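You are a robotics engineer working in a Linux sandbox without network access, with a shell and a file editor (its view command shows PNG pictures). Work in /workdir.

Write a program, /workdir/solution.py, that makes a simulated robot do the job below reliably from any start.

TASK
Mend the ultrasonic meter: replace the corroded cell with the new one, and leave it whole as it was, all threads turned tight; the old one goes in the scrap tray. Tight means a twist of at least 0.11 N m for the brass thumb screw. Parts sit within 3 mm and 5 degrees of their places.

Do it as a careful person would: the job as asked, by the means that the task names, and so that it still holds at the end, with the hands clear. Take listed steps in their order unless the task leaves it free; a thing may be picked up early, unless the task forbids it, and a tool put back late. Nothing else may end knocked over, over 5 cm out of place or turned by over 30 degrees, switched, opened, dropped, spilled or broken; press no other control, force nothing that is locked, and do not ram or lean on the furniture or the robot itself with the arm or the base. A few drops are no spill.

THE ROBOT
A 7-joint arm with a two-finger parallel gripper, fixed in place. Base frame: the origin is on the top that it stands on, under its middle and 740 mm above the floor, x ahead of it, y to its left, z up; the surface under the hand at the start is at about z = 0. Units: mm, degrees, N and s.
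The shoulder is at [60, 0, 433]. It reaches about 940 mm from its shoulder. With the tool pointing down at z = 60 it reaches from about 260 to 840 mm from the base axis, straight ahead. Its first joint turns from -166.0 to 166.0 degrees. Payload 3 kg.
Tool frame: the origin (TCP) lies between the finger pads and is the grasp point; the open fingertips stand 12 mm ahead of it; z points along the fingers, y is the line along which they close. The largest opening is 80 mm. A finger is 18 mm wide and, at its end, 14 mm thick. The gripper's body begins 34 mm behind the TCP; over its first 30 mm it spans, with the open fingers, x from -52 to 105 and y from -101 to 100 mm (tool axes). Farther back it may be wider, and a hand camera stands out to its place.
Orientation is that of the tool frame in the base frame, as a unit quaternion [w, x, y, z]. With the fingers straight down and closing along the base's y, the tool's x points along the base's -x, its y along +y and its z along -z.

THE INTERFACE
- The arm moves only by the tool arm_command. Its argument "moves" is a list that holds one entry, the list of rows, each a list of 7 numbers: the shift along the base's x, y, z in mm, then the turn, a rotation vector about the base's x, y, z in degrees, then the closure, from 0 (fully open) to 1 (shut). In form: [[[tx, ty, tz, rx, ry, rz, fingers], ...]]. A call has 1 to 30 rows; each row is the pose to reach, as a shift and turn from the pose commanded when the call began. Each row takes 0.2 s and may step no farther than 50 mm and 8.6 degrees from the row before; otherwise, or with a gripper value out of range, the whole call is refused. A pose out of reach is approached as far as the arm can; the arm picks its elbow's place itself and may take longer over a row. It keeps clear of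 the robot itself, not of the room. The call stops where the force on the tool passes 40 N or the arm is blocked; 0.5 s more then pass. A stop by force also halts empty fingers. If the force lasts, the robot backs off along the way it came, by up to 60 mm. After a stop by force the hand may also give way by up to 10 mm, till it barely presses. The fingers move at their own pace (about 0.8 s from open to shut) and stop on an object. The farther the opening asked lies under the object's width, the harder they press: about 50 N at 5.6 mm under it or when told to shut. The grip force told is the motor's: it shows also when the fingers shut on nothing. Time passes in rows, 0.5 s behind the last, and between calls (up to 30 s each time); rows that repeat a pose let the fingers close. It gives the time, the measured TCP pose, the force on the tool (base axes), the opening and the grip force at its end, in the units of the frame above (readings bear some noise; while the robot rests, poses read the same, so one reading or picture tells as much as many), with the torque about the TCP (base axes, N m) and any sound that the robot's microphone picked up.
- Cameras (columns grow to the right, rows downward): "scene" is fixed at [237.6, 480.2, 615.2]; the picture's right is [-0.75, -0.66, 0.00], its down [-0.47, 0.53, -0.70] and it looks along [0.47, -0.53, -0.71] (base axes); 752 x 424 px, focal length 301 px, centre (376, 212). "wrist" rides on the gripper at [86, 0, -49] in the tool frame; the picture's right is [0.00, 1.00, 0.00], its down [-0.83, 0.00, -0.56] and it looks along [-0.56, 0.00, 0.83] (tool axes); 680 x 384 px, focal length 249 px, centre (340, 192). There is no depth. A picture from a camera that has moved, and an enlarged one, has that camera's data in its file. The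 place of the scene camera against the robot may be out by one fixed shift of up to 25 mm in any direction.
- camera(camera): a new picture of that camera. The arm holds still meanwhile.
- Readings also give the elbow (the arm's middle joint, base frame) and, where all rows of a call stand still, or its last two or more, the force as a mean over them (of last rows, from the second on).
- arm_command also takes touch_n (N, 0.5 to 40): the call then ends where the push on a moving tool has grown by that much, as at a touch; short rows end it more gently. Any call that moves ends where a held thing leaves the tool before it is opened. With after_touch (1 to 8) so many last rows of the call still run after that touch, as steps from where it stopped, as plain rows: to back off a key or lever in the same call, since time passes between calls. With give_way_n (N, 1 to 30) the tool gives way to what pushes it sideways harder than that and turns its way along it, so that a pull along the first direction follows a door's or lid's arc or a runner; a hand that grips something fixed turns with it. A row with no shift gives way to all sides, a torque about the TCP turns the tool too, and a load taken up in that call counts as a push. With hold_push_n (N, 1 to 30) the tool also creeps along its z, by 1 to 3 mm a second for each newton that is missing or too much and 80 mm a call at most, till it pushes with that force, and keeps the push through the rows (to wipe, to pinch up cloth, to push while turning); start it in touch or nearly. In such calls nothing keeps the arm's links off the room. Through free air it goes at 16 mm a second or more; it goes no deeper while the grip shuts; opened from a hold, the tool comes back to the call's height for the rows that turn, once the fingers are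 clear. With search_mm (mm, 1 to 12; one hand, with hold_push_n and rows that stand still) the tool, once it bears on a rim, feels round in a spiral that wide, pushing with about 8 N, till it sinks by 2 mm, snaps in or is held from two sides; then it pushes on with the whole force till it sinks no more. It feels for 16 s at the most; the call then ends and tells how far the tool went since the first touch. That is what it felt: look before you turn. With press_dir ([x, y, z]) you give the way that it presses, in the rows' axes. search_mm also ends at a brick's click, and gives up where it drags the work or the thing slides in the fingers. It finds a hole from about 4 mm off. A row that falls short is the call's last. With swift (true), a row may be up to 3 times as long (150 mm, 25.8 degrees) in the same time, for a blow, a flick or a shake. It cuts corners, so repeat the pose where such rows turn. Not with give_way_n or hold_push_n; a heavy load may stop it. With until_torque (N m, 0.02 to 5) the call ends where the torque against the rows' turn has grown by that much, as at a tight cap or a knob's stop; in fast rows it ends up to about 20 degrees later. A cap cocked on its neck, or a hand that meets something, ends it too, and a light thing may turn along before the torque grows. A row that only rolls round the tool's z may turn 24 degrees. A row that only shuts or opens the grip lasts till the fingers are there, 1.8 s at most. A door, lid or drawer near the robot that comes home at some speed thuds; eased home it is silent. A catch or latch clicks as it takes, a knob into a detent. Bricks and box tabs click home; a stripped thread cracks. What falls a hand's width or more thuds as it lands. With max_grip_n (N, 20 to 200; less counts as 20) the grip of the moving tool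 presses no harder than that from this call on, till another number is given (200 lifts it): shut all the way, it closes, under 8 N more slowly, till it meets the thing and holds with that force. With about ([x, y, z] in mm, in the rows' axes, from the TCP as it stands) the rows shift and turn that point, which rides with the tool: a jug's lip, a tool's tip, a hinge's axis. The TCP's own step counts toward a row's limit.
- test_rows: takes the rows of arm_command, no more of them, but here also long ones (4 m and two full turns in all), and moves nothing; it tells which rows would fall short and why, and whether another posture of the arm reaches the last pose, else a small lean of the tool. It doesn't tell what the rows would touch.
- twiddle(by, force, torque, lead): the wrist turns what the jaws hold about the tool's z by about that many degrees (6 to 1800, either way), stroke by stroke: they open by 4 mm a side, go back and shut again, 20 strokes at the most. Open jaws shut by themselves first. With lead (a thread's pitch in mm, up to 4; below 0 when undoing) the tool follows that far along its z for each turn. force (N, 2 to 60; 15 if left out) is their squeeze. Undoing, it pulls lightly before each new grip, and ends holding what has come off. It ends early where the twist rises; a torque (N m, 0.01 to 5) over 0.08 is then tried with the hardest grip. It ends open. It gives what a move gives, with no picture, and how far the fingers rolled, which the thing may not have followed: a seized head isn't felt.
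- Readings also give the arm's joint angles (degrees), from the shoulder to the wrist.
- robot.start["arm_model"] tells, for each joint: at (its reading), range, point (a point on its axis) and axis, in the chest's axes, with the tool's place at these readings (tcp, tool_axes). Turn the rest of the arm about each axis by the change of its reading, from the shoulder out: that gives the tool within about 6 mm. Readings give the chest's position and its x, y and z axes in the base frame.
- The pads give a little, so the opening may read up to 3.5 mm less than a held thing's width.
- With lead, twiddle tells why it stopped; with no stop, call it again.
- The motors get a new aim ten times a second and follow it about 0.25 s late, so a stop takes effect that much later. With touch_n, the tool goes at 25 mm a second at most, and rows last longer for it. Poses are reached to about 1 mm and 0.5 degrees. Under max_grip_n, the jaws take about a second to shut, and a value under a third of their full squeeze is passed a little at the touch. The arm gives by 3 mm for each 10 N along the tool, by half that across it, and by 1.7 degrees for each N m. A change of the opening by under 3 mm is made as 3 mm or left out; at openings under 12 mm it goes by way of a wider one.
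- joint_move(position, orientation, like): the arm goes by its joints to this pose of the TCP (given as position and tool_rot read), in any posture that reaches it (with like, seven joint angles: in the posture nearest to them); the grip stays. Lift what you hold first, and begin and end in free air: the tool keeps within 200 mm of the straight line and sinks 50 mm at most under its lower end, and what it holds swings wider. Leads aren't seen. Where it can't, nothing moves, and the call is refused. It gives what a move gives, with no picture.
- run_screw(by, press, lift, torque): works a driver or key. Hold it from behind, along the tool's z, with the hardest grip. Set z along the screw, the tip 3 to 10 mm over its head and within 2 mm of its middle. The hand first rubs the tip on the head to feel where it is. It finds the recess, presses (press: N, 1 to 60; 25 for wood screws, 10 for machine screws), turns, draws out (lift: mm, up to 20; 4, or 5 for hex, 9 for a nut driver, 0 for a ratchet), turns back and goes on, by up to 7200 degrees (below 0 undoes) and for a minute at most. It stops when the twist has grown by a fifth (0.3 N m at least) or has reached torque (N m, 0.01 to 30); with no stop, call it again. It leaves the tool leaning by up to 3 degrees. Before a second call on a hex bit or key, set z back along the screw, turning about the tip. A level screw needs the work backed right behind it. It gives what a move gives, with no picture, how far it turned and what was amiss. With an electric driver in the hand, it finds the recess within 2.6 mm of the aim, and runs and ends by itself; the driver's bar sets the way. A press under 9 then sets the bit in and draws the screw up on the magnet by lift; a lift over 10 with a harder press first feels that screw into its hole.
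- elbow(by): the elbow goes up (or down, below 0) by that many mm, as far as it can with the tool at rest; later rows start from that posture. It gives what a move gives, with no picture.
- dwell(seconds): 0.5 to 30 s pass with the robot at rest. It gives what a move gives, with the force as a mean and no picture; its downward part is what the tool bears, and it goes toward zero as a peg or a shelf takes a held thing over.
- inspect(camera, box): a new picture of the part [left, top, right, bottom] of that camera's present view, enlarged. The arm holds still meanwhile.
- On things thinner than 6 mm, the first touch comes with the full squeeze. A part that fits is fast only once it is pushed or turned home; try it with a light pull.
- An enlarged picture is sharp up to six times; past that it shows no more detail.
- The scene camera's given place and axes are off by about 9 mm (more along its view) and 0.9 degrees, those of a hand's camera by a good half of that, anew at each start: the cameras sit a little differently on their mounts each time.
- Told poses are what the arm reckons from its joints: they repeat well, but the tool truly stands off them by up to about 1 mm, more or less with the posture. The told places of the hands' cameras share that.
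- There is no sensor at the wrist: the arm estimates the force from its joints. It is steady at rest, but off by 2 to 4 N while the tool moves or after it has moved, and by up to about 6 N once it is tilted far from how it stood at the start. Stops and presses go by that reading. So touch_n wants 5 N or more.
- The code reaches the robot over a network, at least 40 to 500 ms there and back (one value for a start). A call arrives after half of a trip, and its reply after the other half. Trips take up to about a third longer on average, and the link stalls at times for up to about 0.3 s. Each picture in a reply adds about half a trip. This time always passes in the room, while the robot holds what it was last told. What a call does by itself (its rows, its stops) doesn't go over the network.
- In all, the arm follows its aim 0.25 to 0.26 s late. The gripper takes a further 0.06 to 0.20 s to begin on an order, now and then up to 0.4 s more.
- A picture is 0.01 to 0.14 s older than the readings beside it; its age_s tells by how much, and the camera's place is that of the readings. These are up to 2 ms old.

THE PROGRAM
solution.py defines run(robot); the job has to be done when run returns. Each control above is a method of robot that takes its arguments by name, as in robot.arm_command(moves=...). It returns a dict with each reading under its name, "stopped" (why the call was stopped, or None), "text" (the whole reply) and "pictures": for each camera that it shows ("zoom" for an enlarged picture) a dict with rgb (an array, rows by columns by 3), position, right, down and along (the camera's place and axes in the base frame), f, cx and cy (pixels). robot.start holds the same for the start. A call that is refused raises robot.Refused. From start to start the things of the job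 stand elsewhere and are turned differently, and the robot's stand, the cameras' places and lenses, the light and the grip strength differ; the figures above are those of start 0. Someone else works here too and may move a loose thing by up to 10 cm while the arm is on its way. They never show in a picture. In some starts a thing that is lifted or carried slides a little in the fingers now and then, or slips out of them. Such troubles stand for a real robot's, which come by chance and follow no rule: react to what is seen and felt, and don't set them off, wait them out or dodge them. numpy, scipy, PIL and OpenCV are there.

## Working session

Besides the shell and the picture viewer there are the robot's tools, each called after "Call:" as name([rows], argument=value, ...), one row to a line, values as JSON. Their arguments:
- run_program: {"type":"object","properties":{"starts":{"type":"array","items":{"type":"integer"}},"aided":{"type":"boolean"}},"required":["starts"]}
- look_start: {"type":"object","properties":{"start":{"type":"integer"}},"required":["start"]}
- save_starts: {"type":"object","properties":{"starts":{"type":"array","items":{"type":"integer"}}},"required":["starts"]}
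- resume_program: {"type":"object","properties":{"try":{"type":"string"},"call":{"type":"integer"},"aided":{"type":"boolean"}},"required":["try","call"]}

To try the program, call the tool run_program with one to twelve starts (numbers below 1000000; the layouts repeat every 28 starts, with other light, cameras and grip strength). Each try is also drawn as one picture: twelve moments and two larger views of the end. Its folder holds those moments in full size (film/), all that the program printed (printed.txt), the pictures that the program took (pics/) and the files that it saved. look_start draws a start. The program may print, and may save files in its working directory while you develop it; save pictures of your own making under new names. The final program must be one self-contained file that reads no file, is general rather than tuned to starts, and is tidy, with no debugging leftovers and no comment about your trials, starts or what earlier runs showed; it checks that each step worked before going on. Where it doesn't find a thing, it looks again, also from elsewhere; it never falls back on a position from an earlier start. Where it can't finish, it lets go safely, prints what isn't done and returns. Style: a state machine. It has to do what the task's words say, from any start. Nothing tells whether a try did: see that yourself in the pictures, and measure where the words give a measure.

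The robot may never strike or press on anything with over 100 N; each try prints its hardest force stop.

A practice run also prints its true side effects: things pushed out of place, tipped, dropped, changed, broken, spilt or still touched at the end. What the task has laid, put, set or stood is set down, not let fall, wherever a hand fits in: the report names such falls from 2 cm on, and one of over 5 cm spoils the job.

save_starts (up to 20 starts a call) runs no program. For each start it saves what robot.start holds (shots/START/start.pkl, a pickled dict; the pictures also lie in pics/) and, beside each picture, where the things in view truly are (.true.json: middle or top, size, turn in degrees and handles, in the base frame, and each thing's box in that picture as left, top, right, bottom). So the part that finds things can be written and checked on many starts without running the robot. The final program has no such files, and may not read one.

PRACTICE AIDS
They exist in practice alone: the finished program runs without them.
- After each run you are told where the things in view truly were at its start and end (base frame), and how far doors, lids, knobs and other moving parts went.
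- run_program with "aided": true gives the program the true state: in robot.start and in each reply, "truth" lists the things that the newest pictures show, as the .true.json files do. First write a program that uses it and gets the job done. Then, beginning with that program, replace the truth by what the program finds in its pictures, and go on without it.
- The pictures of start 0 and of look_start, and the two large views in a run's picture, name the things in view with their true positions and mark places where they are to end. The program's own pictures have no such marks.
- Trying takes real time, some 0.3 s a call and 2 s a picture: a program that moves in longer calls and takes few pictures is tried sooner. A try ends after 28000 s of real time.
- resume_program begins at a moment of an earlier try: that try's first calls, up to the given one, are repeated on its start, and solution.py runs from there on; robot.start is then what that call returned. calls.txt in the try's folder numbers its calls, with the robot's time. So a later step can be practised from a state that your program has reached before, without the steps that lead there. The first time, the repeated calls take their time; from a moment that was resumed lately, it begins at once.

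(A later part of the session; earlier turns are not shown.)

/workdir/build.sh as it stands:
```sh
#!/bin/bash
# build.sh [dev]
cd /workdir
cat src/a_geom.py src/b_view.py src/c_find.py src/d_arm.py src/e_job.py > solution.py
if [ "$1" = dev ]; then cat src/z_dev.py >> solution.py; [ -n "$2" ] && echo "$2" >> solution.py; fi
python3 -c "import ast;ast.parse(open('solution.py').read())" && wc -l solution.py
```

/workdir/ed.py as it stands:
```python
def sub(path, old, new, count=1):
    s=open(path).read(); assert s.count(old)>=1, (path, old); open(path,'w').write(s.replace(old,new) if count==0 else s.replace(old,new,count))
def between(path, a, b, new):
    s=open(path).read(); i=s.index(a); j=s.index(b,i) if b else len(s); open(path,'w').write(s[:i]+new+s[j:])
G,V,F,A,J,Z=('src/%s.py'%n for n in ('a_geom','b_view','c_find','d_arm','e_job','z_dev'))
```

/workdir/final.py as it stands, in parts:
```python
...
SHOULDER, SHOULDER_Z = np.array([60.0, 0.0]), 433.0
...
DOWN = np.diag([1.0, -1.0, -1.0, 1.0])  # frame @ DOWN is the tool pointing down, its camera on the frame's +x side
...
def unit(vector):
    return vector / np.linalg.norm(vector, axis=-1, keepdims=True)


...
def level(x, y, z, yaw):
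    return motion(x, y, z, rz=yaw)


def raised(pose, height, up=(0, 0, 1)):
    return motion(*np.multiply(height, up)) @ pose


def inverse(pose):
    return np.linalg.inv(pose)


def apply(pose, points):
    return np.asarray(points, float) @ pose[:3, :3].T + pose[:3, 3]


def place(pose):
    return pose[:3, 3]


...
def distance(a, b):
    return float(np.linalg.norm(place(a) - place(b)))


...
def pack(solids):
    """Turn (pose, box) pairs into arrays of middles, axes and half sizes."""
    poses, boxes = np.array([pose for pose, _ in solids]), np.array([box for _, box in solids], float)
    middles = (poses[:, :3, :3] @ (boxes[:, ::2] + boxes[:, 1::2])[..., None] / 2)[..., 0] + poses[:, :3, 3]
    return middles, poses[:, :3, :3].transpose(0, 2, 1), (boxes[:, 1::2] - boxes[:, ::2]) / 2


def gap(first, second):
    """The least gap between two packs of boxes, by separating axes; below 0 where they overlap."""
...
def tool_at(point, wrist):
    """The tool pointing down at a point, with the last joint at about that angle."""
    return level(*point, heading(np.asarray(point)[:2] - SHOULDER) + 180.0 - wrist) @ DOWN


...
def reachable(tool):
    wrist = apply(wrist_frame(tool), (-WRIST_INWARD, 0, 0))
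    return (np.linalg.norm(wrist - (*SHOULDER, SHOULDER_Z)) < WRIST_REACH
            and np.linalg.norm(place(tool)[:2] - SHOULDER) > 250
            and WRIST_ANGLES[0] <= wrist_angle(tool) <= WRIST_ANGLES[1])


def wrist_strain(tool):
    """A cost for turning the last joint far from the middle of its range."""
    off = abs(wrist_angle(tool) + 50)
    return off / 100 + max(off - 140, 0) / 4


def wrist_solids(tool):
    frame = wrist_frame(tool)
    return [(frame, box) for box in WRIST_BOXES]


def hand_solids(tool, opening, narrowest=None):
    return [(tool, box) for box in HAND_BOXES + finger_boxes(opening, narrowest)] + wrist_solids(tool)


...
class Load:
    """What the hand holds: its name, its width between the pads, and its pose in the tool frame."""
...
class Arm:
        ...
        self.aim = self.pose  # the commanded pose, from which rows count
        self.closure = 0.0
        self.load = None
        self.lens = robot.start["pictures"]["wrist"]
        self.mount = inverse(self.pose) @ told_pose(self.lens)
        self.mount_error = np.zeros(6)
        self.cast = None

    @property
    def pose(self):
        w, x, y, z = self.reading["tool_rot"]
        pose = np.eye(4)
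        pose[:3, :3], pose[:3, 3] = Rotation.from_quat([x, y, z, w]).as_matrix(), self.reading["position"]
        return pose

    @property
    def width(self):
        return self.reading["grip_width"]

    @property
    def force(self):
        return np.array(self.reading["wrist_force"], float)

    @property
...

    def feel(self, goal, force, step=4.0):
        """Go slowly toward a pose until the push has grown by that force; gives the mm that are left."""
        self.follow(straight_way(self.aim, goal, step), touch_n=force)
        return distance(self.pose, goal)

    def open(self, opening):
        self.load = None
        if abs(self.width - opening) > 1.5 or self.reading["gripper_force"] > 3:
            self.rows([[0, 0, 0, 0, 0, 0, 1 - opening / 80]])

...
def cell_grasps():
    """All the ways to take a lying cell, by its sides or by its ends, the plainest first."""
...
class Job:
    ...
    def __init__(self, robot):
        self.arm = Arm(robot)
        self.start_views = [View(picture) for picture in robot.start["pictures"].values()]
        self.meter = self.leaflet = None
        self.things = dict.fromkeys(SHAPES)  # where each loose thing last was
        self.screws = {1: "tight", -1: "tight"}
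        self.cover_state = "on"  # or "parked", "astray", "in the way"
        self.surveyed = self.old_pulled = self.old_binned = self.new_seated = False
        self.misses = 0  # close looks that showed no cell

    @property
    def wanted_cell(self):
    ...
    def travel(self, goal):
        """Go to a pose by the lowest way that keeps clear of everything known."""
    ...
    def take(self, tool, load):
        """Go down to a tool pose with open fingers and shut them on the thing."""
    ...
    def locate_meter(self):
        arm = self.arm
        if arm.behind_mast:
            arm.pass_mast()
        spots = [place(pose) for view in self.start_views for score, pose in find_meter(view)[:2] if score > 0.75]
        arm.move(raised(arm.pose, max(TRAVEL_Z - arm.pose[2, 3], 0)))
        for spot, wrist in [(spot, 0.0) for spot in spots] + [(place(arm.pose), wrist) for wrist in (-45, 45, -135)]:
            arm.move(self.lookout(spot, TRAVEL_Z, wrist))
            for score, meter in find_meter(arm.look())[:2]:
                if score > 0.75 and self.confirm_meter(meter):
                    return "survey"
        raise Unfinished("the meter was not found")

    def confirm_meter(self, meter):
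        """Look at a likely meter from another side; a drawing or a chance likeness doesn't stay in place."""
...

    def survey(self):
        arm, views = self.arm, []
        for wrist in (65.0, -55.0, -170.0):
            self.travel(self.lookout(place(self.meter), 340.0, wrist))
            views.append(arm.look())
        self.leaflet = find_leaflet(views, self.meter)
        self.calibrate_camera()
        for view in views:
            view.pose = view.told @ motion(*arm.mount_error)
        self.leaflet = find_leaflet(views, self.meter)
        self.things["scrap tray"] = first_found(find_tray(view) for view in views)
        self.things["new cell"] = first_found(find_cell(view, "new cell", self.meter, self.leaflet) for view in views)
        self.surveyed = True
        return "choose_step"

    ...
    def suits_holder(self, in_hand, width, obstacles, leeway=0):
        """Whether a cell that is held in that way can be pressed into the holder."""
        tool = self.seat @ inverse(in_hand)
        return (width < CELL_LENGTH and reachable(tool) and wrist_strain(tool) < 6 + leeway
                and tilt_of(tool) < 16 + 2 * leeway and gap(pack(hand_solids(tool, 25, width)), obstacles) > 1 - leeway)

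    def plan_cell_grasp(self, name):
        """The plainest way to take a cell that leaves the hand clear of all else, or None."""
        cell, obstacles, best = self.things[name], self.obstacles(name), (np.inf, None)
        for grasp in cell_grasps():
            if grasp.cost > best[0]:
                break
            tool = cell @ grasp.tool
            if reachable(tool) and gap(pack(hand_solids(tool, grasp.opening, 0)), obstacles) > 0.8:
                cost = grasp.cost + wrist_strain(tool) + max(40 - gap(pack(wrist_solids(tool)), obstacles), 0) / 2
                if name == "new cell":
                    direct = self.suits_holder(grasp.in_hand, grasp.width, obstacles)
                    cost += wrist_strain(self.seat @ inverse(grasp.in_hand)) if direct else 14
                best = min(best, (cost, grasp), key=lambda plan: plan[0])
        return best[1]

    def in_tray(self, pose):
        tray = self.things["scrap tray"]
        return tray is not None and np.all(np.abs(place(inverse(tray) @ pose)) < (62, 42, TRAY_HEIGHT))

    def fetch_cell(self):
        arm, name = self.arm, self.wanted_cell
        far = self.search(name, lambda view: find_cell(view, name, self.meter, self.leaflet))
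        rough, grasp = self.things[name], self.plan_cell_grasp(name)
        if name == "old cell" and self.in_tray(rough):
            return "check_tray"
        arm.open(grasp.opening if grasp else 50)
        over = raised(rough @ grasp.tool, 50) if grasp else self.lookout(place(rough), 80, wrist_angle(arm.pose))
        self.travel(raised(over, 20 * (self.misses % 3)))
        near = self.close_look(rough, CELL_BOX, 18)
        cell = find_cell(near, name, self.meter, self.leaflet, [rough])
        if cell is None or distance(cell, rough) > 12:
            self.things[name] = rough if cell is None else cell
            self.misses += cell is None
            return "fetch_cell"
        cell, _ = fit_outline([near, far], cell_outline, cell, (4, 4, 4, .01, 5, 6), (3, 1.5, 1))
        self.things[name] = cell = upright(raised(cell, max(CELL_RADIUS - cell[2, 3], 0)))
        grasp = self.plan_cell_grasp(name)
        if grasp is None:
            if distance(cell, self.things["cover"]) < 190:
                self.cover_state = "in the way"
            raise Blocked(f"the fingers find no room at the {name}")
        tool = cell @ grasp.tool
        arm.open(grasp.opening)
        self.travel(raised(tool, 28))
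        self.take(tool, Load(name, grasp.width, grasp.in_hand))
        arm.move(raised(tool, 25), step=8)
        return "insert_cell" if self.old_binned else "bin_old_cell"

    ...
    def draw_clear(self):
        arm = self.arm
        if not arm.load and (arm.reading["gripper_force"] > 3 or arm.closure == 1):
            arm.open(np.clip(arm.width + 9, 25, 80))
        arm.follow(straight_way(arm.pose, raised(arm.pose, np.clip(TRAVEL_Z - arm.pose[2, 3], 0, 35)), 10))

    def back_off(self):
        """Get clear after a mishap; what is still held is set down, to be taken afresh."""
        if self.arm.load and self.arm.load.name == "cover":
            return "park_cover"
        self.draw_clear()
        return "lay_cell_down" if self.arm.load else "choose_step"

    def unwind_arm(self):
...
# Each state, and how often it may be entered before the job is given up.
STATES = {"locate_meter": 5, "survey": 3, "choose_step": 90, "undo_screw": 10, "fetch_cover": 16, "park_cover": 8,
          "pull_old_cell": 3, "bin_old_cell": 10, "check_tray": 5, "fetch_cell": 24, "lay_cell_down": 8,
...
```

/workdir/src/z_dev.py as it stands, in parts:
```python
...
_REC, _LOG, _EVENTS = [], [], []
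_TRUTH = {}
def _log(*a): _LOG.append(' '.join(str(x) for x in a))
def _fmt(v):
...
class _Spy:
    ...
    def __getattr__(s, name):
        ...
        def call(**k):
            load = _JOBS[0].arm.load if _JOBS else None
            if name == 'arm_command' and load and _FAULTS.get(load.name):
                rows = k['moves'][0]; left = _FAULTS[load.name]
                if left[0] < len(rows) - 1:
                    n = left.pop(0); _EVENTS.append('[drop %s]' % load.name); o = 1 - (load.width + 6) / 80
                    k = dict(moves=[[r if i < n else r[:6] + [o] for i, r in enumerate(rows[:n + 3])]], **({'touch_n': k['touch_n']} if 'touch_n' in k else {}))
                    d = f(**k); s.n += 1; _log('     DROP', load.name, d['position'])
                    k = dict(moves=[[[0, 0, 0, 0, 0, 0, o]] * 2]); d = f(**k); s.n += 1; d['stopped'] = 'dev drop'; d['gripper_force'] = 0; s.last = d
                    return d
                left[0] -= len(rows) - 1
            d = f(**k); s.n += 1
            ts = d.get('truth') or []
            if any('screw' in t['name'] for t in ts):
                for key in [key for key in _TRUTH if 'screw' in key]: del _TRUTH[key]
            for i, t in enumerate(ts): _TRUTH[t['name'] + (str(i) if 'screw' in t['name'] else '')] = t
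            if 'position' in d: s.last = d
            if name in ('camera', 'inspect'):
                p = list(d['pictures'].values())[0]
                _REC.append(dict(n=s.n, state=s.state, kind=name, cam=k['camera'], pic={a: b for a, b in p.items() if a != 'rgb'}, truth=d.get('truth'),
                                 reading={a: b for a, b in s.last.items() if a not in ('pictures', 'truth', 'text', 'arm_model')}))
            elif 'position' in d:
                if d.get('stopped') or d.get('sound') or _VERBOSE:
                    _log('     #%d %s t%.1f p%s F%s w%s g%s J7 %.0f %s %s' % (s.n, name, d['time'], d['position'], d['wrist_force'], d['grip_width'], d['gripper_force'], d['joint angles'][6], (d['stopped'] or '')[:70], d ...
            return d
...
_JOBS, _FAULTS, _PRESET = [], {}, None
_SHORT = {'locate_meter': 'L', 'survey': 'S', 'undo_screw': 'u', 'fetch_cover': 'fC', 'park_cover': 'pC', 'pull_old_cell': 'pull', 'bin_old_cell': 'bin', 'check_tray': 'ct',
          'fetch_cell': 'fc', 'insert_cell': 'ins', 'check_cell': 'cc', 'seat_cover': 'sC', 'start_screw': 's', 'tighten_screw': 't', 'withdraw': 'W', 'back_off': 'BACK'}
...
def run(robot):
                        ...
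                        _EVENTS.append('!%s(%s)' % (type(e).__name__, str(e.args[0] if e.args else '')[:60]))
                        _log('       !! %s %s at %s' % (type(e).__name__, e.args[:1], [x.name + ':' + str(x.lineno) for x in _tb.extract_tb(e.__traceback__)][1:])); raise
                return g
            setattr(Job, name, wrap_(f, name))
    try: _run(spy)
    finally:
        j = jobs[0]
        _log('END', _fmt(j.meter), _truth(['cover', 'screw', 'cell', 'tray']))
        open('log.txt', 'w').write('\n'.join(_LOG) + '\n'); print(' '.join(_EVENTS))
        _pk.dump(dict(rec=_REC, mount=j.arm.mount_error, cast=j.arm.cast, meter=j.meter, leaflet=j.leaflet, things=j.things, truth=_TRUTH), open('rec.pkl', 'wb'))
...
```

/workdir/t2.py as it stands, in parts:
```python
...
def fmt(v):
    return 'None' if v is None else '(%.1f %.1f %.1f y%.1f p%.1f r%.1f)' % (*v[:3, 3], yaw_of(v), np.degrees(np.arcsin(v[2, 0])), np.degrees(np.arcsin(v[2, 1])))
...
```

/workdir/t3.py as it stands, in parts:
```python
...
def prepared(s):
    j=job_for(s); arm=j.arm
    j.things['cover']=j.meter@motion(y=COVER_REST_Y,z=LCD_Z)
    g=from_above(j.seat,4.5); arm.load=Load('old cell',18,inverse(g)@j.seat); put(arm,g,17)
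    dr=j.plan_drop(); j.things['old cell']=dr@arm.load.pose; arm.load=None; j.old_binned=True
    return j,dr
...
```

```bash
cd /workdir && cat > e_1.py <<'E'
from ed import *
sub(A,'''    @property
    def held(self):''','''    @property
    def elbow_lean(self):
        """How far the elbow stands out of the upright plane through the shoulder and the tool."""
        (x, y), (dx, dy) = self.reading["elbow"][:2] - SHOULDER, unit(place(self.pose)[:2] - SHOULDER)
        return abs(x * dy - y * dx)

    @property
    def held(self):''')
sub(A,'''    def feel(self, goal, force, step=4.0):''','''    def lift_elbow(self, lean):
        """Bring the elbow upright if it leans out by more than that many mm."""
        if self.elbow_lean > lean:
            self.reading = self.robot.elbow(by=200)
            self.aim = self.pose

    def feel(self, goal, force, step=4.0):''')
sub(J,'''        self.misses = 0  # close looks that showed no cell
''','''        self.misses = 0  # close looks that showed no cell
        self.snags = []  # tool poses at which a cell could not be taken
''')
sub(J,'''                if score > 0.75 and self.confirm_meter(meter):
                    return "survey"''','''                if score > 0.75 and self.confirm_meter(meter):
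                    return "settle_elbow"''')
sub(J,'''    def survey(self):''','''    def settle_elbow(self):
        """The elbow swings out as the hand rolls; upright at half roll, it stays clear of the room on both sides."""
        self.travel(tool_at(apply(self.meter, (0, -20, 200)), -50))
        self.arm.lift_elbow(50)
        return "survey"

    def survey(self):''')
between(J,'    def plan_cell_grasp(self, name):','    def in_tray(self, pose):','''    def grasp_risk(self, tool, hand, surroundings):
        """A cost for a tight fit of the hand or the wrist, and for a pose that has failed before."""
        failures = sum(distance(tool, snag) < 7 and abs(tool[:3, 1] @ snag[:3, 1]) > 0.99 for snag in self.snags)
        return (2 * max(4 - gap(hand, surroundings), 0) + max(40 - gap(pack(wrist_solids(tool)), surroundings), 0) / 2
                + 15 * failures)

    def plan_cell_grasp(self, name):
        """The plainest way to take a cell that leaves the hand clear of all else, or None."""
        cell, best = self.things[name], (np.inf, None)
        obstacles, surroundings = self.obstacles(name), self.obstacles(name, "table")
        for grasp in cell_grasps():
            if grasp.cost > best[0]:
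                break
            tool = cell @ grasp.tool
            if reachable(tool) and gap(hand := pack(hand_solids(tool, grasp.opening, 0)), obstacles) > 0.8:
                cost = grasp.cost + wrist_strain(tool) + self.grasp_risk(tool, hand, surroundings)
                if name == "new cell":
                    direct = self.suits_holder(grasp.in_hand, grasp.width, obstacles)
                    cost += wrist_strain(self.seat @ inverse(grasp.in_hand)) if direct else 14
                best = min(best, (cost, grasp), key=lambda plan: plan[0])
        return best[1]

''')
sub(J,'''        self.travel(raised(tool, 28))
        self.take(tool, Load(name, grasp.width, grasp.in_hand))
''','''        self.snags.append(tool)
        self.travel(raised(tool, 28))
        self.take(tool, Load(name, grasp.width, grasp.in_hand))
        self.snags.clear()
''')
sub(J,'''        self.draw_clear()
        return "lay_cell_down" if self.arm.load else "choose_step"''','''        self.draw_clear()
        self.arm.lift_elbow(150)
        return "lay_cell_down" if self.arm.load else "choose_step"''')
between(J,'STATES = {','\n\n\ndef run','''STATES = {"locate_meter": 5, "settle_elbow": 5, "survey": 3, "choose_step": 90, "undo_screw": 10, "fetch_cover": 16,
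          "park_cover": 8, "pull_old_cell": 3, "bin_old_cell": 10, "check_tray": 5, "fetch_cell": 24,
          "lay_cell_down": 8, "insert_cell": 12, "check_cell": 6, "seat_cover": 8, "start_screw": 8,
          "tighten_screw": 6, "withdraw": 3, "back_off": 24, "right_cover": 4, "unwind_arm": 6}''')
sub(Z,"'locate_meter': 'L',","'locate_meter': 'L', 'settle_elbow': 'E',")
sub(Z,"""            if 'position' in d: s.last = d
""","""            if 'position' in d:
                s.last = d; e = np.array(d['elbow'][:2]) - SHOULDER; u = unit(np.array(d['position'][:2]) - SHOULDER); _LEAN.append(u[0] * e[1] - u[1] * e[0]); _ELB.append(d['elbow'])
                if name == 'elbow': _EVENTS.append('[elbow %.0f>%.0f]' % tuple(_LEAN[-2:]))
                if 'blocked' in (d.get('stopped') or '') or 'its limit' in (d.get('stopped') or ''): _EVENTS.append('{#%d %s}' % (s.n, d['stopped'][18:130]))
""")
sub(Z,"_TRUTH = {}\n","_TRUTH, _LEAN, _ELB = {}, [], []\n")
sub(Z,"print(' '.join(_EVENTS))","print(' '.join(_EVENTS), '| lean %.0f..%.0f mast %.0f' % (min(_LEAN[18:] or [0]), max(_LEAN[18:] or [0]), min(np.hypot(e[0] + 166, e[1] - 181) for e in _ELB[18:] or _ELB)))")
E
python3 e_1.py && cat t3.py | head -40 && cat t2.py | head -30
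```

```text
from t2 import *
exec(open('src/e_job.py').read())
from geo import start
import os
LEAF={2:(508,-28,-172),3:(439,-116,-175),5:(507,-43,-177),9:(448,-46,-177)}
def job_for(s):
    d,t=start(s)
    class R: start=d
    j=Job(R); cv=t['white battery cover']; j.set_meter(level(*cv['centre'][:2],0,cv['yaw']))
    tr=t['scrap tray']; j.things['scrap tray']=level(*tr.get('centre',tr.get('top'))[:2],0,tr['yaw'])
    if 'leaflet' in t: j.leaflet=level(*t['leaflet']['centre'][:2],0,t['leaflet']['yaw'])@motion(y=-96.5)
    elif s in LEAF: j.leaflet=level(*LEAF[s][:2],0,LEAF[s][2])@motion(y=-96.5)
    c=t['new cell']; j.things['new cell']=level(*c['centre'],c['yaw']); return j
def put(arm,g,w):
    q=Rotation.from_matrix(g[:3,:3]).as_quat(); arm.reading=dict(arm.reading,position=place(g),grip_width=w,tool_rot=[q[3],*q[:3]])
def prepared(s):
    j=job_for(s); arm=j.arm
    j.things['cover']=j.meter@motion(y=COVER_REST_Y,z=LCD_Z)
    g=from_above(j.seat,4.5); arm.load=Load('old cell',18,inverse(g)@j.seat); put(arm,g,17)
    dr=j.plan_drop(); j.things['old cell']=dr@arm.load.pose; arm.load=None; j.old_binned=True
    return j,dr
if __name__=='__main__':
  for s in range(28):
    t0=time.time(); j,dr=prepared(s); T=j.things
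    cg,_=j.plan_cover_grasp()
    o=f'{s:2d} cover room {j.room(cg,j.obstacles("cover"),58):.1f} seat {gap(pack(hand_solids(from_above(j.seat,4.5),25,18)),j.obstacles()):.1f} cell {np.round(place(inverse(j.meter)@T["new cell"])[:2])}'
    g=j.plan_cell_grasp('new cell')
    if g: o+=f' cost {g.cost} op {g.opening} w{g.width} {j.suits_holder(g.in_hand,g.width,j.obstacles("new cell"))} {fmt(g.tool@DOWN)} wrist {wrist_angle(T["new cell"]@g.tool):.0f}/{wrist_angle(j.seat@inverse(g.in_hand)):.0f}'
    print(o,'%.1fs'%(time.time()-t0))
import time,pickle,json,glob,sys
exec(''.join(open(f'src/{n}.py').read() for n in ('a_geom','b_view','c_find','d_arm')))
def fmt(v):
    return 'None' if v is None else '(%.1f %.1f %.1f y%.1f p%.1f r%.1f)' % (*v[:3, 3], yaw_of(v), np.degrees(np.arcsin(v[2, 0])), np.degrees(np.arcsin(v[2, 1])))
def pic(f):
    p=json.load(open(f[:-4]+'.json')); p['rgb']=cv2.imread(f)[:,:,::-1].copy(); return p
def draw(view,outline,pose,im=None,col=(0,0,255)):
    im=view.rgb[:,:,::-1].copy() if im is None else im
    if pose is not None:
        p,_=outline(view,pose)
        for u in view.project(apply(pose,p)): cv2.circle(im,(int(round(u[0]*8)),int(round(u[1]*8))),10,col,-1,cv2.LINE_AA,3)
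    return im
def sheet(ims,cols,name):
    h=max(i.shape[0] for i in ims); w=max(i.shape[1] for i in ims)
    o=np.zeros((h*((len(ims)+cols-1)//cols),w*cols,3),np.uint8)
    for k,i in enumerate(ims): o[k//cols*h:k//cols*h+i.shape[0],k%cols*w:k%cols*w+i.shape[1]]=i
    cv2.imwrite(name,o)
def label(im,t): cv2.putText(im,t,(4,16),0,.55,(0,255,255),2); return im
if __name__=='__x__':
    e=np.array([2.78,-2.79,-6.75,-0.3,-0.29,-0.29]); meter=level(540.3,192.2,0,179.6)
    d=pickle.load(open('shots/0/start.pkl','rb'))
    class R: start=d
    arm=Arm(R); cast=colour_cast(d['pictures']['wrist']['rgb'])
    def view(f,w):
        p=pic(f); tool=told_pose(p)@inverse(arm.mount)
        return View(p,e,cast,[(tool,grown(b,1)) for b in finger_boxes(w)]),tool
    ims=[]
    for f,w in (('runs/011_start0/pics/142_zoom.png',30),('runs/011_start0/pics/168_wrist.png',56),('runs/008_start0/pics/077_zoom.png',60),('runs/011_start0/pics/172_wrist.png',26)):
        v,tool=view(f,w); t=time.time(); c=find_cell(v,'green',meter,None)
        c2,sh=fit_outline([v],cell_outline,c,(3,3,2,.01,4,5),(2,1)) if c is not None else (None,0)
```

```bash
cd /workdir && cat > t28.py <<'E'
from t3 import *
import re
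old=open('bak/src_1245/e_job.py').read(); ns=dict(globals()); exec(old,ns); oldplan=ns['Job'].plan_cell_grasp
def desc(j,g):
    if g is None: return 'None'
    t=j.things['new cell']@g.tool
    return 'c%.1f op%d w%d %s room %.1f direct %d'%(g.cost,g.opening,g.width,fmt(g.tool@DOWN),gap(pack(hand_solids(t,g.opening,0)),j.obstacles('new cell','table')),j.suits_holder(g.in_hand,g.width,j.obstacles('new cell')))
for s in range(28):
    j,_=prepared(s); t0=time.time(); a=desc(j,oldplan(j,'new cell')); t1=time.time(); b=desc(j,j.plan_cell_grasp('new cell')); t2=time.time()
    print(s,a,'' if a==b else '\n  -> '+b,'%.1f %.1f'%(t1-t0,t2-t1))
j,_=prepared(18); j.things['new cell']=level(266,279,9,-157); print(fmt(j.meter))
print(desc(j,oldplan(j,'new cell')))
for i in range(4):
    g=j.plan_cell_grasp('new cell'); print(desc(j,g)); j.snags.append(j.things['new cell']@g.tool)
E
python3 t28.py
```

```text
0 c4.5 op34 w18 (0.0 0.0 4.5 y0.0 p0.0 r0.0) room 35.6 direct 1  0.3 0.3
1 c4.5 op34 w18 (0.0 0.0 4.5 y180.0 p0.0 r0.0) room 47.1 direct 1  0.0 0.0
2 c4.5 op34 w18 (0.0 0.0 4.5 y0.0 p0.0 r0.0) room 42.5 direct 1  0.0 0.0
3 c4.5 op34 w18 (0.0 0.0 4.5 y0.0 p0.0 r0.0) room 17.5 direct 1  0.0 0.0
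4 c4.5 op34 w18 (0.0 0.0 4.5 y180.0 p0.0 r0.0) room 18.5 direct 1  0.0 0.0
5 c6.0 op34 w18 (0.0 0.0 6.0 y0.0 p0.0 r0.0) room 1.0 direct 1 
  -> c9.0 op34 w18 (0.0 0.0 9.0 y0.0 p0.0 r0.0) room 4.0 direct 1 0.0 0.1
6 c4.5 op34 w18 (0.0 0.0 4.5 y180.0 p0.0 r0.0) room 1.5 direct 1 
  -> c7.5 op34 w18 (0.0 0.0 7.5 y180.0 p0.0 r0.0) room 4.5 direct 1 0.0 0.1
7 None  5.0 5.2
8 c4.5 op34 w18 (0.0 0.0 4.5 y0.0 p0.0 r0.0) room 6.2 direct 1  0.0 0.0
9 c4.5 op34 w18 (0.0 0.0 4.5 y0.0 p0.0 r0.0) room 34.5 direct 1  0.0 0.0
10 c4.5 op34 w18 (0.0 0.0 4.5 y0.0 p0.0 r0.0) room 3.6 direct 1  0.0 0.0
11 c14.0 op40 w18 (-4.0 0.0 6.0 y-25.0 p0.0 r0.0) room 1.2 direct 1  0.1 0.4
12 c10.5 op40 w18 (0.0 0.0 4.5 y155.0 p0.0 r0.0) room 1.7 direct 1 
  -> c12.5 op76 w18 (0.0 25.0 4.5 y180.0 p0.0 r0.0) room 3.7 direct 1 0.1 0.2
13 c4.5 op34 w18 (0.0 0.0 4.5 y180.0 p0.0 r0.0) room 5.5 direct 1  0.0 0.0
14 c4.5 op34 w18 (0.0 0.0 4.5 y180.0 p0.0 r0.0) room 23.8 direct 1  0.0 0.0
15 c4.5 op34 w18 (0.0 0.0 4.5 y0.0 p0.0 r0.0) room 1.5 direct 1 
  -> c6.0 op34 w18 (0.0 0.0 6.0 y0.0 p0.0 r0.0) room 2.8 direct 1 0.0 0.1
16 c4.5 op34 w18 (0.0 0.0 4.5 y0.0 p0.0 r0.0) room 16.7 direct 1  0.0 0.0
17 c9.5 op50 w18 (0.0 -12.0 4.5 y180.0 p0.0 r0.0) room 2.1 direct 1 
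  -> c11.5 op50 w18 (4.0 -12.0 4.5 y180.0 p0.0 r0.0) room 4.3 direct 1 0.1 0.1
18 c6.5 op34 w18 (-4.0 0.0 4.5 y0.0 p0.0 r0.0) room 2.4 direct 1 
  -> c11.5 op50 w18 (-4.0 12.0 4.5 y0.0 p0.0 r0.0) room 4.5 direct 1 0.0 0.1
19 c4.5 op34 w18 (0.0 0.0 4.5 y0.0 p0.0 r0.0) room 44.1 direct 1  0.0 0.0
20 c16.5 op66 w50 (0.0 0.0 4.5 y90.0 p0.0 r0.0) room 21.3 direct 0  1.5 1.6
21 c4.5 op34 w18 (0.0 0.0 4.5 y180.0 p0.0 r0.0) room 25.1 direct 1  0.0 0.0
22 c4.5 op34 w18 (0.0 0.0 4.5 y180.0 p0.0 r0.0) room 1.5 direct 1 
  -> c7.5 op34 w18 (0.0 0.0 7.5 y180.0 p0.0 r0.0) room 4.5 direct 1 0.0 0.0
23 c4.5 op34 w18 (0.0 0.0 4.5 y0.0 p0.0 r0.0) room 42.5 direct 1  0.0 0.0
24 c4.5 op34 w18 (0.0 0.0 4.5 y180.0 p0.0 r0.0) room 15.4 direct 1  0.0 0.1
25 c4.5 op34 w18 (0.0 0.0 4.5 y180.0 p0.0 r0.0) room 6.2 direct 1  0.0 0.0
26 c8.0 op34 w18 (-4.0 0.0 6.0 y0.0 p0.0 r0.0) room 1.0 direct 1 
  -> c11.0 op34 w18 (-4.0 0.0 9.0 y0.0 p0.0 r0.0) room 4.0 direct 1 0.0 0.1
27 c11.0 op25 w18 (0.0 1.0 5.9 y180.0 p-0.0 r10.0) room 0.9 direct 1 
  -> c13.0 op25 w18 (-4.0 1.0 5.9 y180.0 p-0.0 r10.0) room 2.4 direct 1 0.1 0.2
(208.0 440.0 0.0 y-90.0 p0.0 r0.0)
c12.5 op40 w18 (4.0 0.0 4.5 y25.0 p0.0 r0.0) room 4.2 direct 1
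c12.5 op40 w18 (4.0 0.0 4.5 y25.0 p0.0 r0.0) room 4.2 direct 1
c14.5 op76 w18 (4.0 25.0 4.5 y0.0 p0.0 r0.0) room 1.0 direct 1
c18.5 op48 w18 (4.0 0.0 4.5 y-38.0 p0.0 r0.0) room 1.8 direct 1
c12.5 op40 w18 (4.0 0.0 4.5 y25.0 p0.0 r0.0) room 4.2 direct 1
```

```bash
cd /workdir && cat > e_2.py <<'E'
from ed import *
between(J,'    def grasp_risk(self','    def in_tray(self, pose):','''    def grasp_risk(self, tool, opening, obstacles):
        """A cost for little room on the way down to a grasp, and for a pose that has failed before."""
        hand, wrist = pack(hand_solids(raised(tool, 3), opening, 0)), pack(wrist_solids(tool))
        failures = sum(distance(tool, snag) < 7 and abs(tool[:3, 1] @ snag[:3, 1]) > 0.99 for snag in self.snags)
        return 2 * max(4 - gap(hand, obstacles), 0) + max(40 - gap(wrist, obstacles), 0) / 2 + 15 * failures

    def plan_cell_grasp(self, name):
        """The plainest way to take a cell that leaves the hand clear of all else, or None."""
        cell, obstacles, best = self.things[name], self.obstacles(name), (np.inf, None)
        for grasp in cell_grasps():
            if grasp.cost > best[0]:
                break
            tool = cell @ grasp.tool
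            if reachable(tool) and gap(pack(hand_solids(tool, grasp.opening, 0)), obstacles) > 0.8:
                cost = grasp.cost + wrist_strain(tool) + self.grasp_risk(tool, grasp.opening, obstacles)
                if name == "new cell":
                    direct = self.suits_holder(grasp.in_hand, grasp.width, obstacles)
                    cost += wrist_strain(self.seat @ inverse(grasp.in_hand)) if direct else 14
                best = min(best, (cost, grasp), key=lambda plan: plan[0])
        return best[1]

''')
E
python3 e_2.py && python3 t28.py | grep -B1 -- '->\|^c'
```

```text
12 c10.5 op40 w18 (0.0 0.0 4.5 y155.0 p0.0 r0.0) room 1.7 direct 1 
  -> c12.0 op40 w18 (0.0 0.0 6.0 y155.0 p0.0 r0.0) room 1.7 direct 1 0.1 0.1
--
17 c9.5 op50 w18 (0.0 -12.0 4.5 y180.0 p0.0 r0.0) room 2.1 direct 1 
  -> c11.5 op50 w18 (4.0 -12.0 4.5 y180.0 p0.0 r0.0) room 4.3 direct 1 0.1 0.1
18 c6.5 op34 w18 (-4.0 0.0 4.5 y0.0 p0.0 r0.0) room 2.4 direct 1 
  -> c11.5 op50 w18 (-4.0 12.0 4.5 y0.0 p0.0 r0.0) room 4.5 direct 1 0.0 0.1
--
(208.0 440.0 0.0 y-90.0 p0.0 r0.0)
c12.5 op40 w18 (4.0 0.0 4.5 y25.0 p0.0 r0.0) room 4.2 direct 1
c12.5 op40 w18 (4.0 0.0 4.5 y25.0 p0.0 r0.0) room 4.2 direct 1
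c14.5 op76 w18 (4.0 25.0 4.5 y0.0 p0.0 r0.0) room 1.0 direct 1
c18.5 op48 w18 (4.0 0.0 4.5 y-38.0 p0.0 r0.0) room 1.8 direct 1
c12.5 op40 w18 (4.0 0.0 4.5 y25.0 p0.0 r0.0) room 4.2 direct 1
```

```bash
cd /workdir && python3 - <<'E'
from ed import *
sub(J,'2 * max(4 - gap(hand, obstacles), 0)','3 * max(3 - gap(hand, obstacles), 0)')
E
python3 t28.py | grep -B1 -- '->\|^c'; ./build.sh dev
```

```text
12 c10.5 op40 w18 (0.0 0.0 4.5 y155.0 p0.0 r0.0) room 1.7 direct 1 
  -> c12.0 op40 w18 (0.0 0.0 6.0 y155.0 p0.0 r0.0) room 1.7 direct 1 0.1 0.1
--
17 c9.5 op50 w18 (0.0 -12.0 4.5 y180.0 p0.0 r0.0) room 2.1 direct 1 
  -> c11.5 op50 w18 (4.0 -12.0 4.5 y180.0 p0.0 r0.0) room 4.3 direct 1 0.1 0.1
--
27 c11.0 op25 w18 (0.0 1.0 5.9 y180.0 p-0.0 r10.0) room 0.9 direct 1 
  -> c12.5 op25 w18 (0.0 1.3 7.4 y180.0 p-0.0 r10.0) room 1.6 direct 1 0.1 0.1
(208.0 440.0 0.0 y-90.0 p0.0 r0.0)
c12.5 op40 w18 (4.0 0.0 4.5 y25.0 p0.0 r0.0) room 4.2 direct 1
c12.5 op40 w18 (4.0 0.0 4.5 y25.0 p0.0 r0.0) room 4.2 direct 1
c14.5 op76 w18 (4.0 25.0 4.5 y0.0 p0.0 r0.0) room 1.0 direct 1
c18.5 op48 w18 (4.0 0.0 4.5 y-38.0 p0.0 r0.0) room 1.8 direct 1
c12.5 op40 w18 (4.0 0.0 4.5 y25.0 p0.0 r0.0) room 4.2 direct 1
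1824 solution.py
```

Call:
run_program(starts=[1015,35,34,1026,1020,1019,1022,1023,1025,1004,1002,1006], aided=true)

```text
start 1015: the program ran to its end; ended at 655 s after 263 calls; force stops 0; side effects: none; picture: runs/067_start1015/film.png
truly, at the start (base frame, mm): white battery cover middle [105.0, 588.0, 92.0], turned -135.0 degrees; new cell middle [111.0, 457.0, 9.0], turned -146.0 degrees; brass thumb screw middle [136.0, 620.0, 97.0], turned -135.0 degrees; brass thumb screw middle [74.0, 557.0, 97.0], turned -135.0 degrees; scrap tray top [354.0, 665.0, 4.0], turned 45.0 degrees
truly, at the end (base frame, mm): white battery cover middle [106.0, 588.0, 92.0], turned -135.0 degrees; brass thumb screw middle [136.0, 620.0, 97.0], turned 14.0 degrees; brass thumb screw middle [74.0, 557.0, 97.0], turned 11.0 degrees; corroded cell middle [341.0, 653.0, 13.0], turned 135.0 degrees; scrap tray top [354.0, 665.0, 4.0], turned 45.0 degrees; leaflet middle [231.0, 378.0, 133.0], turned -131.0 degrees; scrap tray middle [354.0, 665.0, 15.0], turned -135.0 degrees
L E [elbow -156>-64] S u u fC pC pull bin ct fc ins lay_cell_down fc ins cc fC sC s s t t W | lean -156..43 mast 197

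start 35: the program ran to its end; ended at 641 s after 276 calls; force stops 0; side effects: none; picture: runs/067_start35/film.png
truly, at the start (base frame, mm): white battery cover middle [105.0, 588.0, 92.0], turned -135.0 degrees; new cell middle [111.0, 457.0, 9.0], turned -146.0 degrees; brass thumb screw middle [137.0, 619.0, 97.0], turned -135.0 degrees; brass thumb screw middle [74.0, 557.0, 97.0], turned -135.0 degrees; scrap tray top [354.0, 664.0, 4.0], turned 45.0 degrees; leaflet middle [232.0, 378.0, 133.0], turned -131.0 degrees
truly, at the end (base frame, mm): white battery cover middle [106.0, 589.0, 92.0], turned -135.0 degrees; brass thumb screw middle [137.0, 619.0, 97.0], turned 18.0 degrees; brass thumb screw middle [74.0, 557.0, 97.0], turned 14.0 degrees; corroded cell middle [355.0, 666.0, 13.0], turned 134.0 degrees; scrap tray top [354.0, 664.0, 4.0], turned 45.0 degrees; leaflet middle [232.0, 378.0, 133.0], turned -131.0 degrees; scrap tray middle [354.0, 664.0, 15.0], turned -135.0 degrees
L E [elbow -121>-47] S u u fC pC pull bin ct fc !Blocked(the fingers find no room at the new cell) BACK fC pC fc ins lay_cell_down fc ins cc fC sC s s t t W | lean -114..64 mast 183

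start 34: the program ran to its end; ended at 570 s after 251 calls; force stops 0; side effects: none; picture: runs/067_start34/film.png
truly, at the start (base frame, mm): white battery cover middle [105.0, 588.0, 92.0], turned -135.0 degrees; new cell middle [3.0, 472.0, 13.0], turned 16.0 degrees; brass thumb screw middle [136.0, 619.0, 97.0], turned -135.0 degrees; brass thumb screw middle [74.0, 557.0, 97.0], turned -135.0 degrees; scrap tray top [354.0, 664.0, 4.0], turned 45.0 degrees
truly, at the end (base frame, mm): white battery cover middle [105.0, 589.0, 92.0], turned -135.0 degrees; brass thumb screw middle [136.0, 619.0, 97.0], turned 16.0 degrees; brass thumb screw middle [74.0, 557.0, 97.0], turned 15.0 degrees; corroded cell middle [345.0, 671.0, 13.0], turned -135.0 degrees; scrap tray top [354.0, 664.0, 4.0], turned 45.0 degrees; scrap tray middle [354.0, 664.0, 15.0], turned -135.0 degrees; leaflet middle [409.0, 417.0, 133.0], turned -131.0 degrees
L E [elbow -158>-63] S u u fC pC pull bin ct fc ins cc fC sC s s t t W | lean -158..43 mast 194

start 1026: the program ran to its end; ended at 568 s after 230 calls; force stops 0; side effects: none; picture: runs/067_start1026/film.png
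truly, at the start (base frame, mm): white battery cover middle [208.0, 440.0, 92.0], turned -90.0 degrees; new cell middle [340.0, 328.0, 9.0], turned -165.0 degrees; brass thumb screw middle [208.0, 484.0, 97.0], turned -90.0 degrees; brass thumb screw middle [208.0, 396.0, 97.0], turned -90.0 degrees; scrap tray top [330.0, 670.0, 4.0], turned 90.0 degrees
truly, at the end (base frame, mm): white battery cover middle [209.0, 440.0, 92.0], turned -90.0 degrees; brass thumb screw middle [208.0, 484.0, 97.0], turned 66.0 degrees; brass thumb screw middle [208.0, 396.0, 97.0], turned 60.0 degrees; corroded cell middle [322.0, 662.0, 13.0], turned -45.0 degrees; scrap tray top [330.0, 670.0, 4.0], turned 90.0 degrees; leaflet middle [495.0, 499.0, 133.0], turned -90.0 degrees; scrap tray middle [330.0, 670.0, 15.0], turned -90.0 degrees
L E S u u fC pC pull bin ct fc ins cc fC sC s s t t W | lean 4..218 mast 100

start 1020: the program ran to its end; ended at 508 s after 231 calls; force stops 0; side effects: none; picture: runs/067_start1020/film.png
truly, at the start (base frame, mm): white battery cover middle [588.0, -105.0, 92.0], turned 135.0 degrees; new cell middle [507.0, 23.0, 11.0], turned 6.0 degrees; brass thumb screw middle [619.0, -136.0, 97.0], turned 135.0 degrees; brass thumb screw middle [557.0, -74.0, 97.0], turned 135.0 degrees; scrap tray top [665.0, -354.0, 4.0], turned -45.0 degrees
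truly, at the end (base frame, mm): white battery cover middle [588.0, -105.0, 92.0], turned 135.0 degrees; brass thumb screw middle [619.0, -136.0, 97.0], turned -69.0 degrees; brass thumb screw middle [557.0, -74.0, 97.0], turned -71.0 degrees; corroded cell middle [665.0, -353.0, 13.0], turned 135.0 degrees; scrap tray top [665.0, -354.0, 4.0], turned -45.0 degrees; scrap tray middle [665.0, -354.0, 15.0], turned 135.0 degrees; leaflet middle [441.0, -408.0, 133.0], turned 128.0 degrees
L E S u u fC pC pull bin ct fc ins slid3 cc fC sC s s t t W | lean 18..164 mast 394

start 1019: the program ran to its end; ended at 542 s after 228 calls; force stops 0; side effects: none; picture: runs/067_start1019/film.png
truly, at the start (base frame, mm): white battery cover middle [158.0, 490.0, 92.0], turned -90.0 degrees; new cell middle [184.0, 333.0, 12.0], turned -27.0 degrees; brass thumb screw middle [158.0, 534.0, 97.0], turned -90.0 degrees; brass thumb screw middle [158.0, 446.0, 97.0], turned -90.0 degrees; scrap tray top [280.0, 720.0, 4.0], turned 90.0 degrees; leaflet middle [476.0, 431.0, 133.0], turned -81.0 degrees
truly, at the end (base frame, mm): white battery cover middle [158.0, 490.0, 92.0], turned -90.0 degrees; brass thumb screw middle [158.0, 534.0, 97.0], turned 67.0 degrees; brass thumb screw middle [158.0, 446.0, 97.0], turned 63.0 degrees; corroded cell middle [281.0, 717.0, 13.0], turned -91.0 degrees; scrap tray top [280.0, 720.0, 4.0], turned 90.0 degrees; leaflet middle [476.0, 431.0, 133.0], turned -81.0 degrees; scrap tray middle [280.0, 720.0, 15.0], turned -90.0 degrees
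L E S u u fC pC pull bin ct fc ins cc fC sC s s t t W | lean -93..84 mast 189

start 1022: the program ran to its end; ended at 525 s after 230 calls; force stops 0; side effects: none; picture: runs/067_start1022/film.png
truly, at the start (base frame, mm): white battery cover middle [158.0, 490.0, 92.0], turned -90.0 degrees; new cell middle [64.0, 401.0, 9.0], turned 21.0 degrees; brass thumb screw middle [158.0, 534.0, 97.0], turned -90.0 degrees; brass thumb screw middle [158.0, 446.0, 97.0], turned -90.0 degrees; scrap tray top [280.0, 720.0, 4.0], turned 90.0 degrees; leaflet middle [493.0, 520.0, 133.0], turned -96.0 degrees
truly, at the end (base frame, mm): white battery cover middle [158.0, 490.0, 92.0], turned -90.0 degrees; brass thumb screw middle [158.0, 534.0, 97.0], turned 66.0 degrees; brass thumb screw middle [158.0, 446.0, 97.0], turned 64.0 degrees; corroded cell middle [274.0, 718.0, 13.0], turned -90.0 degrees; scrap tray top [280.0, 720.0, 4.0], turned 90.0 degrees; scrap tray middle [280.0, 720.0, 15.0], turned -90.0 degrees; leaflet middle [493.0, 520.0, 133.0], turned -96.0 degrees
L E S u u fC pC pull bin ct fc ins cc fC sC s s t t W | lean -112..83 mast 191

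start 1023: the program ran to its end; ended at 528 s after 231 calls; force stops 0; side effects: none; picture: runs/067_start1023/film.png
truly, at the start (base frame, mm): white battery cover middle [211.0, 482.0, 92.0], turned -135.0 degrees; new cell middle [44.0, 313.0, 13.0], turned 43.0 degrees; brass thumb screw middle [242.0, 513.0, 97.0], turned -135.0 degrees; brass thumb screw middle [180.0, 451.0, 97.0], turned -135.0 degrees; scrap tray top [460.0, 559.0, 4.0], turned 45.0 degrees
truly, at the end (base frame, mm): white battery cover middle [211.0, 483.0, 92.0], turned -135.0 degrees; brass thumb screw middle [242.0, 513.0, 97.0], turned 18.0 degrees; brass thumb screw middle [180.0, 451.0, 97.0], turned 13.0 degrees; corroded cell middle [460.0, 559.0, 13.0], turned -135.0 degrees; scrap tray top [460.0, 559.0, 4.0], turned 45.0 degrees; scrap tray middle [460.0, 559.0, 15.0], turned -135.0 degrees; leaflet middle [411.0, 208.0, 133.0], turned -136.0 degrees
L E [elbow -69>-35] S u u fC pC pull bin ct fc ins cc fC sC s s t t W | lean -60..111 mast 179

start 1025: the program ran to its end; ended at 518 s after 230 calls; force stops 0; side effects: none; picture: runs/067_start1025/film.png
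truly, at the start (base frame, mm): white battery cover middle [320.0, 402.0, 92.0], turned 45.0 degrees; new cell middle [386.0, 543.0, 9.0], turned 104.0 degrees; brass thumb screw middle [288.0, 371.0, 97.0], turned 45.0 degrees; brass thumb screw middle [351.0, 433.0, 97.0], turned 45.0 degrees; scrap tray top [371.0, 316.0, 4.0], turned 54.0 degrees; leaflet middle [121.0, 619.0, 133.0], turned 42.0 degrees; scrap tray middle [371.0, 316.0, 15.0], turned -126.0 degrees
truly, at the end (base frame, mm): white battery cover middle [320.0, 402.0, 92.0], turned 45.0 degrees; brass thumb screw middle [288.0, 371.0, 97.0], turned -163.0 degrees; brass thumb screw middle [351.0, 433.0, 97.0], turned -163.0 degrees; corroded cell middle [376.0, 318.0, 13.0], turned 98.0 degrees; scrap tray top [371.0, 316.0, 4.0], turned 54.0 degrees; scrap tray middle [371.0, 316.0, 15.0], turned -126.0 degrees; leaflet middle [121.0, 619.0, 133.0], turned 42.0 degrees
L E S u u fC pC pull bin ct fc ins cc fC sC s s t t W | lean -3..169 mast 175

start 1004: the program ran to its end; ended at 587 s after 243 calls; force stops 0; side effects: none; picture: runs/067_start1004/film.png
truly, at the start (base frame, mm): white battery cover middle [246.0, 518.0, 92.0], turned -135.0 degrees; new cell middle [317.0, 670.0, 9.0], turned 46.0 degrees; brass thumb screw middle [277.0, 549.0, 97.0], turned -135.0 degrees; brass thumb screw middle [215.0, 486.0, 97.0], turned -135.0 degrees; scrap tray top [495.0, 594.0, 4.0], turned 45.0 degrees; leaflet middle [375.0, 227.0, 133.0], turned -138.0 degrees
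truly, at the end (base frame, mm): white battery cover middle [247.0, 517.0, 92.0], turned -135.0 degrees; brass thumb screw middle [277.0, 549.0, 97.0], turned 16.0 degrees; brass thumb screw middle [215.0, 486.0, 97.0], turned 15.0 degrees; corroded cell middle [493.0, 593.0, 13.0], turned -135.0 degrees; scrap tray top [495.0, 594.0, 4.0], turned 45.0 degrees; leaflet middle [375.0, 227.0, 133.0], turned -138.0 degrees; scrap tray middle [495.0, 594.0, 15.0], turned -135.0 degrees
L E [elbow -70>-41] S u u fC pC pull bin ct fc ins !Dropped(new cell) BACK fc ins cc fC sC s s t t W | lean -59..82 mast 225

start 1002: the program ran to its end; ended at 533 s after 231 calls; force stops 0; side effects: none; picture: runs/067_start1002/film.png
truly, at the start (base frame, mm): white battery cover middle [342.0, -540.0, 92.0], turned 90.0 degrees; new cell middle [347.0, -392.0, 13.0], turned -92.0 degrees; brass thumb screw middle [342.0, -584.0, 97.0], turned 90.0 degrees; brass thumb screw middle [342.0, -496.0, 97.0], turned 90.0 degrees; scrap tray top [220.0, -770.0, 4.0], turned -90.0 degrees; leaflet middle [18.0, -486.0, 133.0], turned 90.0 degrees
truly, at the end (base frame, mm): white battery cover middle [343.0, -540.0, 92.0], turned 90.0 degrees; brass thumb screw middle [342.0, -584.0, 97.0], turned -112.0 degrees; brass thumb screw middle [342.0, -496.0, 97.0], turned -118.0 degrees; corroded cell middle [221.0, -769.0, 13.0], turned 91.0 degrees; scrap tray top [220.0, -770.0, 4.0], turned -90.0 degrees; leaflet middle [18.0, -486.0, 133.0], turned 90.0 degrees; scrap tray middle [220.0, -770.0, 15.0], turned 90.0 degrees
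L E S u u fC pC pull bin ct fc ins cc fC sC s s t t W | lean -49..89 mast 479

start 1006: the program ran to its end; ended at 555 s after 231 calls; force stops 0; side effects: none; picture: runs/067_start1006/film.png
truly, at the start (base frame, mm): white battery cover middle [588.0, -175.0, 92.0], turned 135.0 degrees; new cell middle [419.0, 32.0, 11.0], turned -103.0 degrees; brass thumb screw middle [619.0, -206.0, 97.0], turned 135.0 degrees; brass thumb screw middle [557.0, -144.0, 97.0], turned 135.0 degrees; scrap tray top [665.0, -424.0, 4.0], turned -45.0 degrees
truly, at the end (base frame, mm): white battery cover middle [588.0, -176.0, 92.0], turned 135.0 degrees; brass thumb screw middle [619.0, -206.0, 97.0], turned -70.0 degrees; brass thumb screw middle [557.0, -144.0, 97.0], turned -74.0 degrees; corroded cell middle [664.0, -421.0, 13.0], turned 136.0 degrees; scrap tray top [665.0, -424.0, 4.0], turned -45.0 degrees; leaflet middle [310.0, -308.0, 133.0], turned 138.0 degrees; scrap tray middle [665.0, -424.0, 15.0], turned 135.0 degrees
L E S u u fC pC pull bin ct fc ins cc fC sC s s t t W | lean 12..188 mast 358
```

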